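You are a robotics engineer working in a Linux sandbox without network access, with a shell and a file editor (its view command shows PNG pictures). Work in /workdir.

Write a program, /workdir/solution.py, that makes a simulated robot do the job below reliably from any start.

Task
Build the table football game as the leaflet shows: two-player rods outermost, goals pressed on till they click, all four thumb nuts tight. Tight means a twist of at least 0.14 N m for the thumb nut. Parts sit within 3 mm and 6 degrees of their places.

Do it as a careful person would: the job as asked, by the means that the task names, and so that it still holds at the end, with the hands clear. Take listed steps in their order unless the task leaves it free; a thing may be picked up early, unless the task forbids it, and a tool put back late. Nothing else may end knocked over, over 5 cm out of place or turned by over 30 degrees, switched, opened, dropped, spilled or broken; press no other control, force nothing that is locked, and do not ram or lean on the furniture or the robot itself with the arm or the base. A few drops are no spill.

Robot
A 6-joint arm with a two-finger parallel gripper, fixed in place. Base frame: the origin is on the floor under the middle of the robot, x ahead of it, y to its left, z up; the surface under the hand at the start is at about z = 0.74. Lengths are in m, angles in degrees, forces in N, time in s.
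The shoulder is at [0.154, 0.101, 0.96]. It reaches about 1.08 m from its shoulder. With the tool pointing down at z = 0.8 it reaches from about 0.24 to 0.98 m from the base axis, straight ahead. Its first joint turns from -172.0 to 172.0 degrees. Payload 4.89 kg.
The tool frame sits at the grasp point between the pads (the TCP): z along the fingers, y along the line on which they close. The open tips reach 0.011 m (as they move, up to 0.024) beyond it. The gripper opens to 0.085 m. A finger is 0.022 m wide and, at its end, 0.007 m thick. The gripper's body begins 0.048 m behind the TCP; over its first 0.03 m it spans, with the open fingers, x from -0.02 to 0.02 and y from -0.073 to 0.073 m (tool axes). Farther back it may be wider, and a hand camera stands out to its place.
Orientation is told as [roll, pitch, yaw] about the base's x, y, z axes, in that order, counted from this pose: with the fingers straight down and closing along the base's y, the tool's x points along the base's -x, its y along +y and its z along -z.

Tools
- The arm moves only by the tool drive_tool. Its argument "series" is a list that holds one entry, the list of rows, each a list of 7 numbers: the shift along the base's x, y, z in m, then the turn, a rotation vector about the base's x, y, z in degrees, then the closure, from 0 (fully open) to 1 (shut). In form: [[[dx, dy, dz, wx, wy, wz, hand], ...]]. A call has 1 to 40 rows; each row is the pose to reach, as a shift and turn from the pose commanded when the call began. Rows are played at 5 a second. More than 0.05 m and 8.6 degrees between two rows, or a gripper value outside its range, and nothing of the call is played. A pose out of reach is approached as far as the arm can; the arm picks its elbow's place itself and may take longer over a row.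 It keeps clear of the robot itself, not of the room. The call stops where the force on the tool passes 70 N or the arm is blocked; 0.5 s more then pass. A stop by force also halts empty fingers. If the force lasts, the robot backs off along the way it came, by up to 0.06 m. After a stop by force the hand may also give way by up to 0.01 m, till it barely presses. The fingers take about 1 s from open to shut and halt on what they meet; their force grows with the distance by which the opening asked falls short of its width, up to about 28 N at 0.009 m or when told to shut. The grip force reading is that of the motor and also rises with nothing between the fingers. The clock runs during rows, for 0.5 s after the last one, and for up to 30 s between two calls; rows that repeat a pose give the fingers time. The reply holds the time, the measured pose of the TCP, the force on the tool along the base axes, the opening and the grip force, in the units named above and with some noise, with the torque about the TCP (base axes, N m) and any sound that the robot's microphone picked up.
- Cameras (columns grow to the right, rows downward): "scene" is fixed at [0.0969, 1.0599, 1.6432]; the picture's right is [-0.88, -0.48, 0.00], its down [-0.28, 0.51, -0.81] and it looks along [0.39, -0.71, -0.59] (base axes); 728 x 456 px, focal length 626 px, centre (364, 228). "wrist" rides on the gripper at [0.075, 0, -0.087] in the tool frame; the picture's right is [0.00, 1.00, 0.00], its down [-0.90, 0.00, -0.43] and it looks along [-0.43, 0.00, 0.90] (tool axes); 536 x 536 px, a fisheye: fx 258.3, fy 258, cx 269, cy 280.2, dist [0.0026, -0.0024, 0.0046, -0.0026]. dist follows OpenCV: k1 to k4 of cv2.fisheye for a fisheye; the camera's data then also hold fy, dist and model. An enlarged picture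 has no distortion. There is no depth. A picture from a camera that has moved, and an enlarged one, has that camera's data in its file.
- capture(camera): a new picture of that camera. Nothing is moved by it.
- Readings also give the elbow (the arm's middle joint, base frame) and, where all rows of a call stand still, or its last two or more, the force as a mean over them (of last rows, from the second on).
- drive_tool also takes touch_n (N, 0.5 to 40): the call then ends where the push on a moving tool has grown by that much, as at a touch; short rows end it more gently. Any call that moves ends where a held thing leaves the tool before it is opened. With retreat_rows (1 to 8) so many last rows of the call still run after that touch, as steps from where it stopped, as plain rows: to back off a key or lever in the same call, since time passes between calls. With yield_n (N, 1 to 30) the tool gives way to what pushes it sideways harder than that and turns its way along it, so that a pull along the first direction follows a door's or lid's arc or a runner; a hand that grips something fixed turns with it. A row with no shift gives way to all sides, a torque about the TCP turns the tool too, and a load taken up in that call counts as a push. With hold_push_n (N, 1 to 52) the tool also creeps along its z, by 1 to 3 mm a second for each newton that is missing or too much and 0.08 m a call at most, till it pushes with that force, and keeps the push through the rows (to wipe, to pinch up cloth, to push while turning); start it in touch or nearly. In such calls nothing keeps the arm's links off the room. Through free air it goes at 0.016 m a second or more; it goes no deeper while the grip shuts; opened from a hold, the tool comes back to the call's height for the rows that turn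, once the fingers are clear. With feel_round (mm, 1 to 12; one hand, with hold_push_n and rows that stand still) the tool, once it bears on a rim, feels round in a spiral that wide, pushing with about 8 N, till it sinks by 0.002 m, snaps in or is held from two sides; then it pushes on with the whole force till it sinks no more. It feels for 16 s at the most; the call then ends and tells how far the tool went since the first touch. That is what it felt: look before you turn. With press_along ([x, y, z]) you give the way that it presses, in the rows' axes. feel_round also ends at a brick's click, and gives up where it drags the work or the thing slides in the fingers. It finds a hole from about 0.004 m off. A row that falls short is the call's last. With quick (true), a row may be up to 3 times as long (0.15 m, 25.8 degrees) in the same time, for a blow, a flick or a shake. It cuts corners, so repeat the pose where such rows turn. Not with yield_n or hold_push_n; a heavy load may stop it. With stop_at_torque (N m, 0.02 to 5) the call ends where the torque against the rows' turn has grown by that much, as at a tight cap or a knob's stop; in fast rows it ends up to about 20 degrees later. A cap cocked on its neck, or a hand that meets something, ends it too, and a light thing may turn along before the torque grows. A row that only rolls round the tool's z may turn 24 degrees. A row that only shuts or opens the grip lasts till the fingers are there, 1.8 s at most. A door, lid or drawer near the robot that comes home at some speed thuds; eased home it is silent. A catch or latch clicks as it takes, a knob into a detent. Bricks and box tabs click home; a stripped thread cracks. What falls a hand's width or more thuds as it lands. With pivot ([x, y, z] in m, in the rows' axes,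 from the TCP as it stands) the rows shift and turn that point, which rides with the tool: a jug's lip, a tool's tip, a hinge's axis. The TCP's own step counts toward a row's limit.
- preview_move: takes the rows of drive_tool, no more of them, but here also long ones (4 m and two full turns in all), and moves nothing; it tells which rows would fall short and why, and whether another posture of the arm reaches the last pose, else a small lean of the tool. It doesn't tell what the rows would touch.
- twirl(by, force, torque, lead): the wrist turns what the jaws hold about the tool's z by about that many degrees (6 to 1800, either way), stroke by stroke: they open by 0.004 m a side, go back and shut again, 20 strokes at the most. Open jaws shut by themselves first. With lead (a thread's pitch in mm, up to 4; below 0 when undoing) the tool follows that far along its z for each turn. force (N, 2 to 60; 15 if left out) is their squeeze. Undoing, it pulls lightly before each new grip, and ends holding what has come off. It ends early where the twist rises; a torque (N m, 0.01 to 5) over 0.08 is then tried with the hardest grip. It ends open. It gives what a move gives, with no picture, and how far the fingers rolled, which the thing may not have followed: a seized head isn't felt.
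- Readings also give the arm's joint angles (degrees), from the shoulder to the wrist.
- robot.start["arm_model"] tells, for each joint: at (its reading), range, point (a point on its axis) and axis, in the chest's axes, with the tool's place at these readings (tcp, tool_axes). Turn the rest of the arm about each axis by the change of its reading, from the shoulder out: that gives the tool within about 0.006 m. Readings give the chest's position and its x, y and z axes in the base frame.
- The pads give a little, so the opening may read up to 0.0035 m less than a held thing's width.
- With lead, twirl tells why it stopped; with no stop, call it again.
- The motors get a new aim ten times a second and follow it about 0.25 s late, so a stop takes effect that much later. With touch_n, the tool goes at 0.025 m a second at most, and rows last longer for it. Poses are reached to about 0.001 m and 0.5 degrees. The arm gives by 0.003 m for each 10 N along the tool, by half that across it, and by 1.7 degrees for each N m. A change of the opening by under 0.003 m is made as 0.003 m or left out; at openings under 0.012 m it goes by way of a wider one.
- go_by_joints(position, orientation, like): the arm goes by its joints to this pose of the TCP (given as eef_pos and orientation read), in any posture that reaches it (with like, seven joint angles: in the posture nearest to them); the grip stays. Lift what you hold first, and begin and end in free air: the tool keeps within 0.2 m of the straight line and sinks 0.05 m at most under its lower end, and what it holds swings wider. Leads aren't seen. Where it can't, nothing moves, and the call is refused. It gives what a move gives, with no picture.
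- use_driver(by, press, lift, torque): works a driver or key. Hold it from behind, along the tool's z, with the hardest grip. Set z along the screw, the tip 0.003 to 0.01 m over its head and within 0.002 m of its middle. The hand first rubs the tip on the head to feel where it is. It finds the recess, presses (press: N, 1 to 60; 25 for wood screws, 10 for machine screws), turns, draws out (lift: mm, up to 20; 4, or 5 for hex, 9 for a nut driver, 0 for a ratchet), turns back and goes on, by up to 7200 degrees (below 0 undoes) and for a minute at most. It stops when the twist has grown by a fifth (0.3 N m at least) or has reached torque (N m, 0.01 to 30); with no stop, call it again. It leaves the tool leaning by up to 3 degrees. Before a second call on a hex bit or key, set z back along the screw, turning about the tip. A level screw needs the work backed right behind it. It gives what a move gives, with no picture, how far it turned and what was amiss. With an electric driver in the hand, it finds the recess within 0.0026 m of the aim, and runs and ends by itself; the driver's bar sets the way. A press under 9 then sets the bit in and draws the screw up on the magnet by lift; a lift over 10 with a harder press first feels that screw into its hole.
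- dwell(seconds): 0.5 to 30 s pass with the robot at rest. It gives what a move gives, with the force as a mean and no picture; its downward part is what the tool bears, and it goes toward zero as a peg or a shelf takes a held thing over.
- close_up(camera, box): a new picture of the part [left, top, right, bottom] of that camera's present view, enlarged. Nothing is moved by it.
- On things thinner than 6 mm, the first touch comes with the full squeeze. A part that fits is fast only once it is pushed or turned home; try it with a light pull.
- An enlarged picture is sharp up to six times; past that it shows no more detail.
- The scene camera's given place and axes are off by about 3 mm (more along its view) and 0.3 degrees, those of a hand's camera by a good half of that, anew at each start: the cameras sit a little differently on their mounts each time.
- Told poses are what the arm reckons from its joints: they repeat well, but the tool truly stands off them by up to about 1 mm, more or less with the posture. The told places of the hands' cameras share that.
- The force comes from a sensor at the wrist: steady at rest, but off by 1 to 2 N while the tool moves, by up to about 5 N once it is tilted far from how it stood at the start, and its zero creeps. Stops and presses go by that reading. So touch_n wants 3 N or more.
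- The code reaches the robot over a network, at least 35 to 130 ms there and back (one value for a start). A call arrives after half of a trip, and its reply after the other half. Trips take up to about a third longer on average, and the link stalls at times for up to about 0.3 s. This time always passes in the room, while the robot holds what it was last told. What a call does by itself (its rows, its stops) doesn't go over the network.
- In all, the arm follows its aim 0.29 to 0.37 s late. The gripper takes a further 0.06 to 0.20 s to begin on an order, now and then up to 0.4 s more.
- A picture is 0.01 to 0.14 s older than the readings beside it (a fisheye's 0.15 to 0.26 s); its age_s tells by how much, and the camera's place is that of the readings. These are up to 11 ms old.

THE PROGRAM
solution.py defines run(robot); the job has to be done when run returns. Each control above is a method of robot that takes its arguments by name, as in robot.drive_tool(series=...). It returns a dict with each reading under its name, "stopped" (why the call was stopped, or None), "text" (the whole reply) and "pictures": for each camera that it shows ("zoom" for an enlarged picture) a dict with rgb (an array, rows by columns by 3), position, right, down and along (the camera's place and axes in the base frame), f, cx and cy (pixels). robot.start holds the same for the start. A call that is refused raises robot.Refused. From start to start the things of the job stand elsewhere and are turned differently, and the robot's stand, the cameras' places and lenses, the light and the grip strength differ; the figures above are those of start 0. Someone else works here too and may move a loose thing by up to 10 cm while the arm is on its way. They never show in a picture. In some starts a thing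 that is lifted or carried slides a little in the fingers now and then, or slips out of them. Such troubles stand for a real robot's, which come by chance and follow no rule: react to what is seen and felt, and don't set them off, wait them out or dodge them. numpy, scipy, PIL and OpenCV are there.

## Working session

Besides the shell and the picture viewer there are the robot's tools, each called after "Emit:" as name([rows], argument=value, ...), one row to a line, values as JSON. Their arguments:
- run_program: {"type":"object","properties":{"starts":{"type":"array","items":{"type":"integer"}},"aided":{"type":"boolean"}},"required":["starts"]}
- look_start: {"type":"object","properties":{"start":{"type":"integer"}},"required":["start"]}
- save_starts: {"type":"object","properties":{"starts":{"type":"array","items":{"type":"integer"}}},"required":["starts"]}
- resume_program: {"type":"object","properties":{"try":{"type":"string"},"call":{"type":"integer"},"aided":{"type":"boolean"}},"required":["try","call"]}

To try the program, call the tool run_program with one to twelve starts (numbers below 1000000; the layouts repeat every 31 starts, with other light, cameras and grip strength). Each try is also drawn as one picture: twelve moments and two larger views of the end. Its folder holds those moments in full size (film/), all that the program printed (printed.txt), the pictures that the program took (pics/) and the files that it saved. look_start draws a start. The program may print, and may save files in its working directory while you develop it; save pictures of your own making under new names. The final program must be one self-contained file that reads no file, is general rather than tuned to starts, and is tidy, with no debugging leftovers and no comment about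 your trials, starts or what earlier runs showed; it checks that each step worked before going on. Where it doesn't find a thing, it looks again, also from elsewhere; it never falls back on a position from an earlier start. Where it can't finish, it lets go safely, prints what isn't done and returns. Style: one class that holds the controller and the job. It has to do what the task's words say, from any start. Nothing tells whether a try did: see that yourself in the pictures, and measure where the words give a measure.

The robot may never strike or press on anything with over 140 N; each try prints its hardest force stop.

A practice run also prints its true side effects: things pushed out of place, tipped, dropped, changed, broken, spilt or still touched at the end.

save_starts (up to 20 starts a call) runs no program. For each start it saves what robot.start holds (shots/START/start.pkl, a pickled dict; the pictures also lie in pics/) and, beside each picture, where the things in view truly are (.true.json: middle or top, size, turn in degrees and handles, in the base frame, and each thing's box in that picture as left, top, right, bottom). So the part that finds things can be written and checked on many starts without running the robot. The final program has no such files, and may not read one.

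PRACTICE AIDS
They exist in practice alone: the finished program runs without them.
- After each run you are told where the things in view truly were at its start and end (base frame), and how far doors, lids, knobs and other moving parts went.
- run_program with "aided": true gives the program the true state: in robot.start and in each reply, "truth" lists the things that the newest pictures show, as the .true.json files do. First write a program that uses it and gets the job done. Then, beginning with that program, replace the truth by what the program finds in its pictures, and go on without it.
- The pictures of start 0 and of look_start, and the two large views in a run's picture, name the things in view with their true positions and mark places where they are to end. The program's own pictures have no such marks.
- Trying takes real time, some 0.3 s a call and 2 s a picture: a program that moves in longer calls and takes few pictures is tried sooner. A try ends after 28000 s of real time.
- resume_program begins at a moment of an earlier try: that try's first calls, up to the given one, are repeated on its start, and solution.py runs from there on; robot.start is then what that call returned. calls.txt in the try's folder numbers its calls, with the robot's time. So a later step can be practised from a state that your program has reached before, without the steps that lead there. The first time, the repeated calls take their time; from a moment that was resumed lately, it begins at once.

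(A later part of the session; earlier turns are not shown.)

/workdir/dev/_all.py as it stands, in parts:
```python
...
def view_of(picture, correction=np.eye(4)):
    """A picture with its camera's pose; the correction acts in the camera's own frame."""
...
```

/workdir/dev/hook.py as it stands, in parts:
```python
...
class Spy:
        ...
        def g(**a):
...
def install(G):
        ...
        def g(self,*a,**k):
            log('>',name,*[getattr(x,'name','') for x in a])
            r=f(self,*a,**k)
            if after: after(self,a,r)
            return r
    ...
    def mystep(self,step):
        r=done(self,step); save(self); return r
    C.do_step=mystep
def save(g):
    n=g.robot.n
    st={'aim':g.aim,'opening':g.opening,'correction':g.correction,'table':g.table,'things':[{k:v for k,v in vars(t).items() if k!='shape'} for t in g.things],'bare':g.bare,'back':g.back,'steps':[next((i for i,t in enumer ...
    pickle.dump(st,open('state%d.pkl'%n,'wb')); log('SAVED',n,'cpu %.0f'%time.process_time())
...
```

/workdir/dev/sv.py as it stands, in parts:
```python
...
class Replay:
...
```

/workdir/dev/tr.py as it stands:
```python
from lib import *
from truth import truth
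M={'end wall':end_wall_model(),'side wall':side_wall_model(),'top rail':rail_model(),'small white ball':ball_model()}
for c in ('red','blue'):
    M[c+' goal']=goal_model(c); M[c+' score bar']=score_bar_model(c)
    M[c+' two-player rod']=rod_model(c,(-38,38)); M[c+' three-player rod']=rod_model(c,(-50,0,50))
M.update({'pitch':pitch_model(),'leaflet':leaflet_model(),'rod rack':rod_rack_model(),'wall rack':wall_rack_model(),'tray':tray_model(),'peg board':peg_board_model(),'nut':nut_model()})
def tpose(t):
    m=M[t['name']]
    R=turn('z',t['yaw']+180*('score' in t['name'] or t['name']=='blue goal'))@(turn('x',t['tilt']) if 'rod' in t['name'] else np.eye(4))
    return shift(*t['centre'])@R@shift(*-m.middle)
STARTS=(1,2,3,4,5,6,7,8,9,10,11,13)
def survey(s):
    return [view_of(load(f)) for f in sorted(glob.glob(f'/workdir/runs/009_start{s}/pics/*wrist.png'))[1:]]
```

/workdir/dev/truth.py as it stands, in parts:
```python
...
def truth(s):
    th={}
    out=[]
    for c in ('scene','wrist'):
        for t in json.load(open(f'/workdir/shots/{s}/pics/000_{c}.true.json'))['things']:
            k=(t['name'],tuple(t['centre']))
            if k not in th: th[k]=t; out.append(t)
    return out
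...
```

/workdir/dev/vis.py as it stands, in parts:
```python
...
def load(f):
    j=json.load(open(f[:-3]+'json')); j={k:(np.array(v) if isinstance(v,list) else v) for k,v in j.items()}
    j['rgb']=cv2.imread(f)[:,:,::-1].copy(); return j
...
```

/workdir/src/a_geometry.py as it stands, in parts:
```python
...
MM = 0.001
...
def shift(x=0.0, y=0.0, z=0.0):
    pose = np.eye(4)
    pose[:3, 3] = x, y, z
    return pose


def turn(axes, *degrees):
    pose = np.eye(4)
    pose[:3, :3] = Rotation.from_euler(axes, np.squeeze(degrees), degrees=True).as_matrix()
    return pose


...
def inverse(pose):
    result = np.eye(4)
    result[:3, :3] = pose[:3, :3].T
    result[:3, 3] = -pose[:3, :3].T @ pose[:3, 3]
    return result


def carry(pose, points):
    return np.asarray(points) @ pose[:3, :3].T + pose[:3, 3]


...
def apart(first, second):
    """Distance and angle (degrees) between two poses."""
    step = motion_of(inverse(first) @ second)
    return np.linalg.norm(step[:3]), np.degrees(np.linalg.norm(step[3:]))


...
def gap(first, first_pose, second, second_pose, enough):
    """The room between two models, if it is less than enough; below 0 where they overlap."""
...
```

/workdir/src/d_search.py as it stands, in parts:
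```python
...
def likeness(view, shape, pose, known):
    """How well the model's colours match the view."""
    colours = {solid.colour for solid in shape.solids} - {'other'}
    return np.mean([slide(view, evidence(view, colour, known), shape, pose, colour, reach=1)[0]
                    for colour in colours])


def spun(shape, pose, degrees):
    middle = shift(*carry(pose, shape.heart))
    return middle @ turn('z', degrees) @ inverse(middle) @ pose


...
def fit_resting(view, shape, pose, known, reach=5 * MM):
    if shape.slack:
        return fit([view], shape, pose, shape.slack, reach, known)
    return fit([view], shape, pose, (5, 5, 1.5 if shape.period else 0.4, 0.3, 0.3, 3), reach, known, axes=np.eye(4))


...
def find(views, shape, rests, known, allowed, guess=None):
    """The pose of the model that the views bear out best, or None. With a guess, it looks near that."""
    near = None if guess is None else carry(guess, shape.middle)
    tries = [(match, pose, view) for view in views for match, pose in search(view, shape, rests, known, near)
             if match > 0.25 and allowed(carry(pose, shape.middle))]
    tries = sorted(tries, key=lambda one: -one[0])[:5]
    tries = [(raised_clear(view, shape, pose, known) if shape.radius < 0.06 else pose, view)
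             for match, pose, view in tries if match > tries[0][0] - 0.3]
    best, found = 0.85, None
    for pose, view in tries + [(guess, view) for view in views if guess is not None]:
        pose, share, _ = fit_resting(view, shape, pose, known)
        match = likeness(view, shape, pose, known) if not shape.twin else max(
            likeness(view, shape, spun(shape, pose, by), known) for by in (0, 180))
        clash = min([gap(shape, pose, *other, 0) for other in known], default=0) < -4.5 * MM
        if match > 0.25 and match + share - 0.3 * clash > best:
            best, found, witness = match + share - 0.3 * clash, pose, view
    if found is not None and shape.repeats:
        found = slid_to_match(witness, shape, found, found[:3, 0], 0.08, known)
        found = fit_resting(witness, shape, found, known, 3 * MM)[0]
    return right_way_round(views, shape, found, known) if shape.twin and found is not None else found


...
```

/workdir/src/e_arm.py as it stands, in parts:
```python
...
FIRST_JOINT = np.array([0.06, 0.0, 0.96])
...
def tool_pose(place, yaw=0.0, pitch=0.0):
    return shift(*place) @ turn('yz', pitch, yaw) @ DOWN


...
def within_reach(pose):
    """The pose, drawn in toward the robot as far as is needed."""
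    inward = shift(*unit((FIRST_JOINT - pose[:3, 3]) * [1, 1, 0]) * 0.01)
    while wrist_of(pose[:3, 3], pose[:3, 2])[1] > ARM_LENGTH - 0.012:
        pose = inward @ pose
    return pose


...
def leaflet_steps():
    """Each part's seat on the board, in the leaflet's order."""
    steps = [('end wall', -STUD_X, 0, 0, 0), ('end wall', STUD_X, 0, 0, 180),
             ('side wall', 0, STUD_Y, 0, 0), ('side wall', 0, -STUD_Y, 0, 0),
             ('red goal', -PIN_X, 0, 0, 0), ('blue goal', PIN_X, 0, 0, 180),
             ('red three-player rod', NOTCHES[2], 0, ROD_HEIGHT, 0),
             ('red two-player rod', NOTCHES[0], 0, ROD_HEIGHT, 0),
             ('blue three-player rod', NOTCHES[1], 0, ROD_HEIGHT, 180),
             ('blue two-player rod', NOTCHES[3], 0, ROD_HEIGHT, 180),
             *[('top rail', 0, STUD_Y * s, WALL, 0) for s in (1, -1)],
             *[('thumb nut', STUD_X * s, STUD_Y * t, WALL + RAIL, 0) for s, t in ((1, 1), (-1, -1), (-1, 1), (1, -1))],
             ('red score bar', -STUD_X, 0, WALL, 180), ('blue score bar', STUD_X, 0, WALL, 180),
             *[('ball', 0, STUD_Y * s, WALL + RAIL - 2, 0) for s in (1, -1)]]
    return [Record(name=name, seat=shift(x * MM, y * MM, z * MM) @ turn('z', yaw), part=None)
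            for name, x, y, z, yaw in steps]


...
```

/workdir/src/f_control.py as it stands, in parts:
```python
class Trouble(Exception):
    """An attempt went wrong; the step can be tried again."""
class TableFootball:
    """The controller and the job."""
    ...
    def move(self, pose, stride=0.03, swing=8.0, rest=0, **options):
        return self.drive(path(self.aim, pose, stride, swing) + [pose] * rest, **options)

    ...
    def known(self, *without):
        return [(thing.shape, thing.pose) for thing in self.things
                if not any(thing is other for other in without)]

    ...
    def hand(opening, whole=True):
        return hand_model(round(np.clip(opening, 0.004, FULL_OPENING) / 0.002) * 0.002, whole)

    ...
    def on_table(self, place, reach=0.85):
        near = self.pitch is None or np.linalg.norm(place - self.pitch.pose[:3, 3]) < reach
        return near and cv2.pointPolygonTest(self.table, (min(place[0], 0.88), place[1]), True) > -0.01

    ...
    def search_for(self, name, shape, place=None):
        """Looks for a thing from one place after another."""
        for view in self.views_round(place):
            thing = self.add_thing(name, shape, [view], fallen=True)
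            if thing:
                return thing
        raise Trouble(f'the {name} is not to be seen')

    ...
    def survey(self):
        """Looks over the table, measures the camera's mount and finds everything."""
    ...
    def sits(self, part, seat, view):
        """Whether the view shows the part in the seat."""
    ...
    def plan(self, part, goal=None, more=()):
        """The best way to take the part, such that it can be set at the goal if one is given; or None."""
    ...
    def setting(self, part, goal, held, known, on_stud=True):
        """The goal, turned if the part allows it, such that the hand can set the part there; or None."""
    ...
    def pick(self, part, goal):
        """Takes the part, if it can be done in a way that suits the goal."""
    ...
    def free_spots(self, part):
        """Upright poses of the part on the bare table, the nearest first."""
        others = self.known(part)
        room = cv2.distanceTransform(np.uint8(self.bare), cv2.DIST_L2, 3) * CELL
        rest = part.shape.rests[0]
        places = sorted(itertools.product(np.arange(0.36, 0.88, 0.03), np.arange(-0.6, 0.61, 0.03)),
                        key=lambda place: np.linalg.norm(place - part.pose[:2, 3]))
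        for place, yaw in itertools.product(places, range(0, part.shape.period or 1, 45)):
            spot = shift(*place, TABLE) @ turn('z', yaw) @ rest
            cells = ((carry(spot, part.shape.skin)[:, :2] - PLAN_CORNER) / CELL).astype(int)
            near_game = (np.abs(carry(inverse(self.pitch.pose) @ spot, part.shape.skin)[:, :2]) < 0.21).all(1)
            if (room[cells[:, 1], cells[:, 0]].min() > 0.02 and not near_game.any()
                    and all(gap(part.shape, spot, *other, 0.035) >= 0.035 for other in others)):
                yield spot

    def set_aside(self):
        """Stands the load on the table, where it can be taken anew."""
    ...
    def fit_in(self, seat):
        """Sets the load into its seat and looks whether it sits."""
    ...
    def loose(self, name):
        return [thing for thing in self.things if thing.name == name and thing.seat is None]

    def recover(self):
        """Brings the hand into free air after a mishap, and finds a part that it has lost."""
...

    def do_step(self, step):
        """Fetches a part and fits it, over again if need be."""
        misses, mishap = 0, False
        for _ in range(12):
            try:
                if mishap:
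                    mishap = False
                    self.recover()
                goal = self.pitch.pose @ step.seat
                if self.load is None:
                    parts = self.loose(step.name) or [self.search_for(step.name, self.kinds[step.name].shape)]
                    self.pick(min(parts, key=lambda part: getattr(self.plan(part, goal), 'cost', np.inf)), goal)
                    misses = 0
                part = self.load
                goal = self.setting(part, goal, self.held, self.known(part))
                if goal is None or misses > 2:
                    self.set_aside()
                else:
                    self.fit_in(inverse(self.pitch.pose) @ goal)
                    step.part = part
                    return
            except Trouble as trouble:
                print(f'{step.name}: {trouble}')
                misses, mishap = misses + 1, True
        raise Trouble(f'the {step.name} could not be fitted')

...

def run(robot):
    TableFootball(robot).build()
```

View /workdir/dev/a.png

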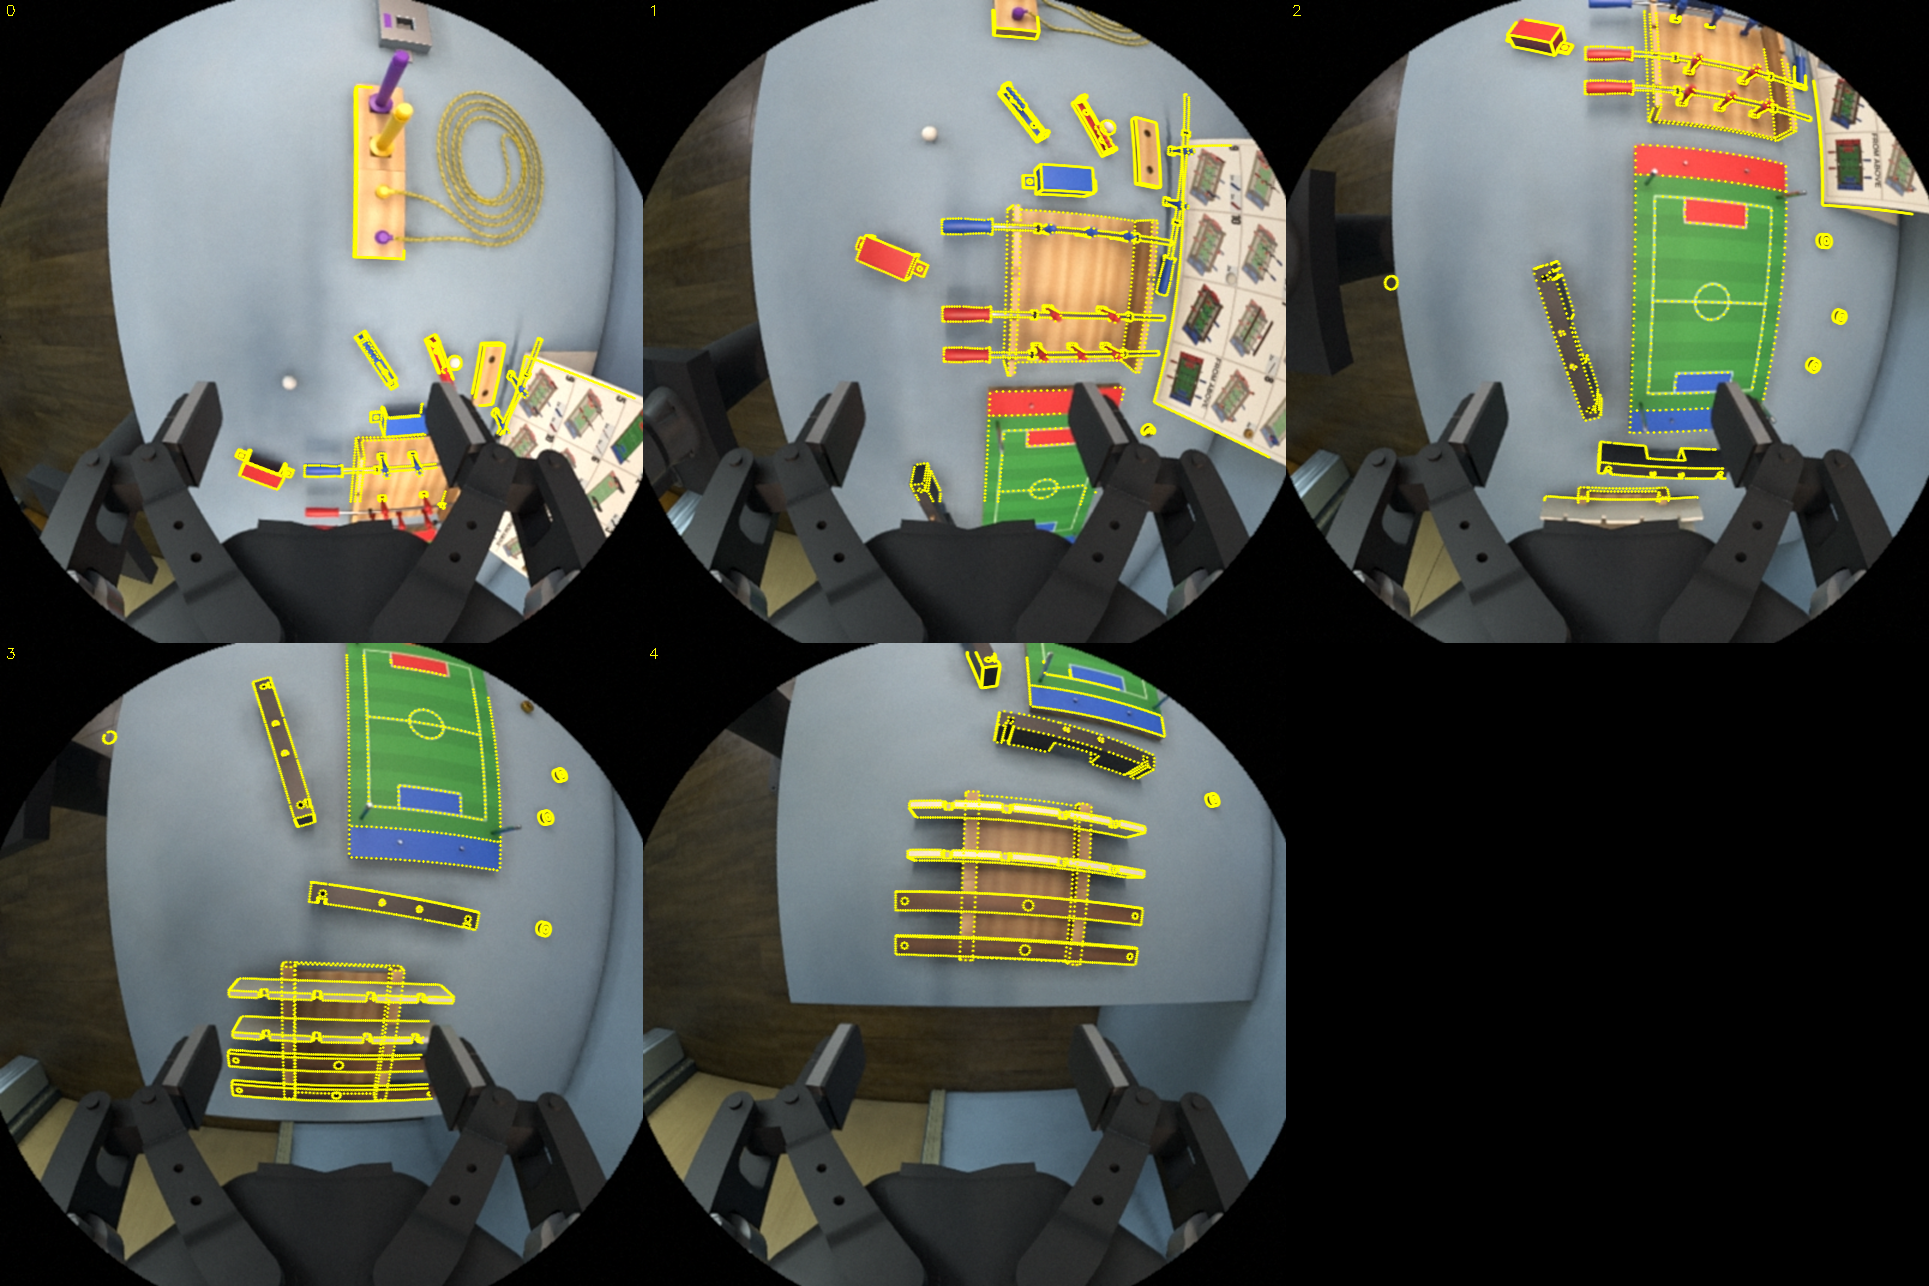

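```bash
cd /workdir && python3 - <<'E'
p='src/d_search.py'; s=open(p).read()
a=s.index("    best, found = 0.85, None"); b=s.index("    if found is not None and shape.repeats")
s=s[:a]+'''    best, found = 0.85, None
    for pose, view in tries + [(guess, view) for view in views if guess is not None]:
        pose, share, _ = fit_resting(view, shape, pose, known)
        twins = [spun(shape, pose, by) for by in ((0, 180) if shape.twin else (0,))]
        match = max(likeness(view, shape, twin, known) for twin in twins)
        echo = max([likeness(other, shape, pose, known) for other in views if other is not view], default=0)
        clash = min([gap(shape, pose, *other, 0) for other in known], default=0) < -4.5 * MM
        merit = match + share + 0.4 * echo - 0.3 * clash
        if match > 0.25 and merit > best:
            best, found, witness = merit, pose, view
'''+s[b:]
open(p,'w').write(s)

p='src/f_control.py'; s=open(p).read()
s=s.replace("(min(place[0], 0.88), place[1]), True) > -0.01","(min(place[0], 0.88), place[1]), True) > 0.005")
s=s.replace("""        for place, yaw in itertools.product(places, range(0, part.shape.period or 1, 45)):
""","""        places = [place for place in places if 0.38 < np.linalg.norm(place - FIRST_JOINT[:2]) < 0.82]
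        for place, yaw in itertools.product(places, range(0, part.shape.period or 1, 45)):
""")
a=s.index("    def do_step(self, step):"); b=s.index("def run(robot)")
s=s[:a]+'''    def persist(self, attempt, subject):
        """Repeats the attempt until it succeeds, recovering from each mishap."""
        mishap = False
        for _ in range(12):
            try:
                if mishap:
                    mishap = False
                    self.recover()
                if attempt(subject):
                    return
            except Trouble as trouble:
                print(f'{subject.name}: {trouble}')
                mishap = True
        raise Trouble(f'{subject.name}: giving up')

    def do_step(self, step):
        """Fetches a part and fits it, or stands it aside for a better hold. Returns whether it sits."""
        goal = self.pitch.pose @ step.seat
        if self.load is None:
            parts = self.loose(step.name) or [self.search_for(step.name, self.kinds[step.name].shape)]
            self.pick(min(parts, key=lambda part: getattr(self.plan(part, goal), 'cost', np.inf)), goal)
            step.tries = 0
        part, step.tries = self.load, step.tries + 1
        goal = self.setting(part, goal, self.held, self.known(part))
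        if goal is None or step.tries > 3:
            self.set_aside()
        else:
            self.fit_in(inverse(self.pitch.pose) @ goal)
            step.part = part
        return step.part is not None

    def make_room(self, step):
        """Moves a part of this later step away if the game would grow over it. Returns whether none is left."""
        game = [(self.kinds[one.name].shape, self.pitch.pose @ one.seat) for one in self.steps if one.part is None]
        for part in self.loose(step.name) if self.load is None else ():
            if any(gap(part.shape, part.pose, *other, 0.08) < 0.08 for other in game):
                now, later = (getattr(self.plan(part, more=more), 'cost', np.inf) for more in ((), game))
                if later > now + 0.9:
                    self.pick(part, None)
                    break
        if self.load is None:
            return True
        self.set_aside()
        return False

    def build(self):
        try:
            self.survey()
            for step in self.steps[:2]:
                self.persist(self.do_step, step)
            for step in self.steps[12:]:
                self.persist(self.make_room, step)
            for step in self.steps[2:]:
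                self.persist(self.do_step, step)
        except Trouble as trouble:
            print(trouble)
        self.move(within_reach(shift(z=0.1) @ self.aim))
        print('Not done:', [step.name for step in self.steps if step.part is None])


'''+s[b:]
open(p,'w').write(s)
p='src/e_arm.py'; s=open(p).read()
s=s.replace("turn('z', yaw), part=None)","turn('z', yaw), part=None, tries=0)")
open(p,'w').write(s)
p='dev/hook.py'; s=open(p).read()
s=s.replace("r=done(self,step); save(self); return r","r=done(self,step); r and save(self); return r")
open(p,'w').write(s)
E
cat > dev/sv2.py <<'E'
"""States for the mock from the 4-view surveys of run 009."""
from tr import *
from sv import *
for s in map(int,sys.argv[1:]):
    r=Replay(f'009_start{s}'); g=TableFootball(r); g.STATIONS=g.STATIONS[:4]; g.travel=lambda p:None; g.calibrate=lambda:None
    def look():
        v=view_of(load(r.fs.pop(0)))
        cam=np.eye(4); cam[:3,:3]=np.array([[0,1,0],[-.903,0,-.43],[-.43,0,.903]]).T; cam[:3,3]=.075,0,-.087
        v.hiders=[(g.hand(.085,False),v.told@inverse(cam))]; return v
    g.look=look; g.survey(); g.aim=tool_pose([.62,-.1,.95],120); T=truth(s); line=[]
    for t in g.things:
        n={'ball':'small white ball'}.get(t.name,t.name); m=t.shape
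        err=min([(np.linalg.norm(carry(tpose(q),m.middle)-carry(t.pose,m.middle))/MM,apart(tpose(q),t.pose)[1]%(m.period or 1e-3)) for q in T if q['name']==n] or [(0,0)])
        if err[0]>7 or 8<err[1]<(m.period-8): line.append('%s err %.0f/%.0f'%(n,*err))
    print(s,len(g.things),*line,sep=' | ',flush=True)
    r.n=s; os.chdir('/workdir/dev/st'); hook.save(g)
E
mkdir -p dev/st; cd dev; (python3 sv2.py 1 2 3 4 5 6 & python3 sv2.py 7 8 9 10 11 13; wait) 2>&1 | tail -14
```

```text
7 | 24
1 | 26
2 | 26 | blue goal err 3/180
8 | 26
3 | 23 | end wall err 4/180 | small white ball err 7/0
9 | 26
4 | 26
10 | 26 | red three-player rod err 8/5
5 | 26
11 | 23
6 | 26
13 | 26
```

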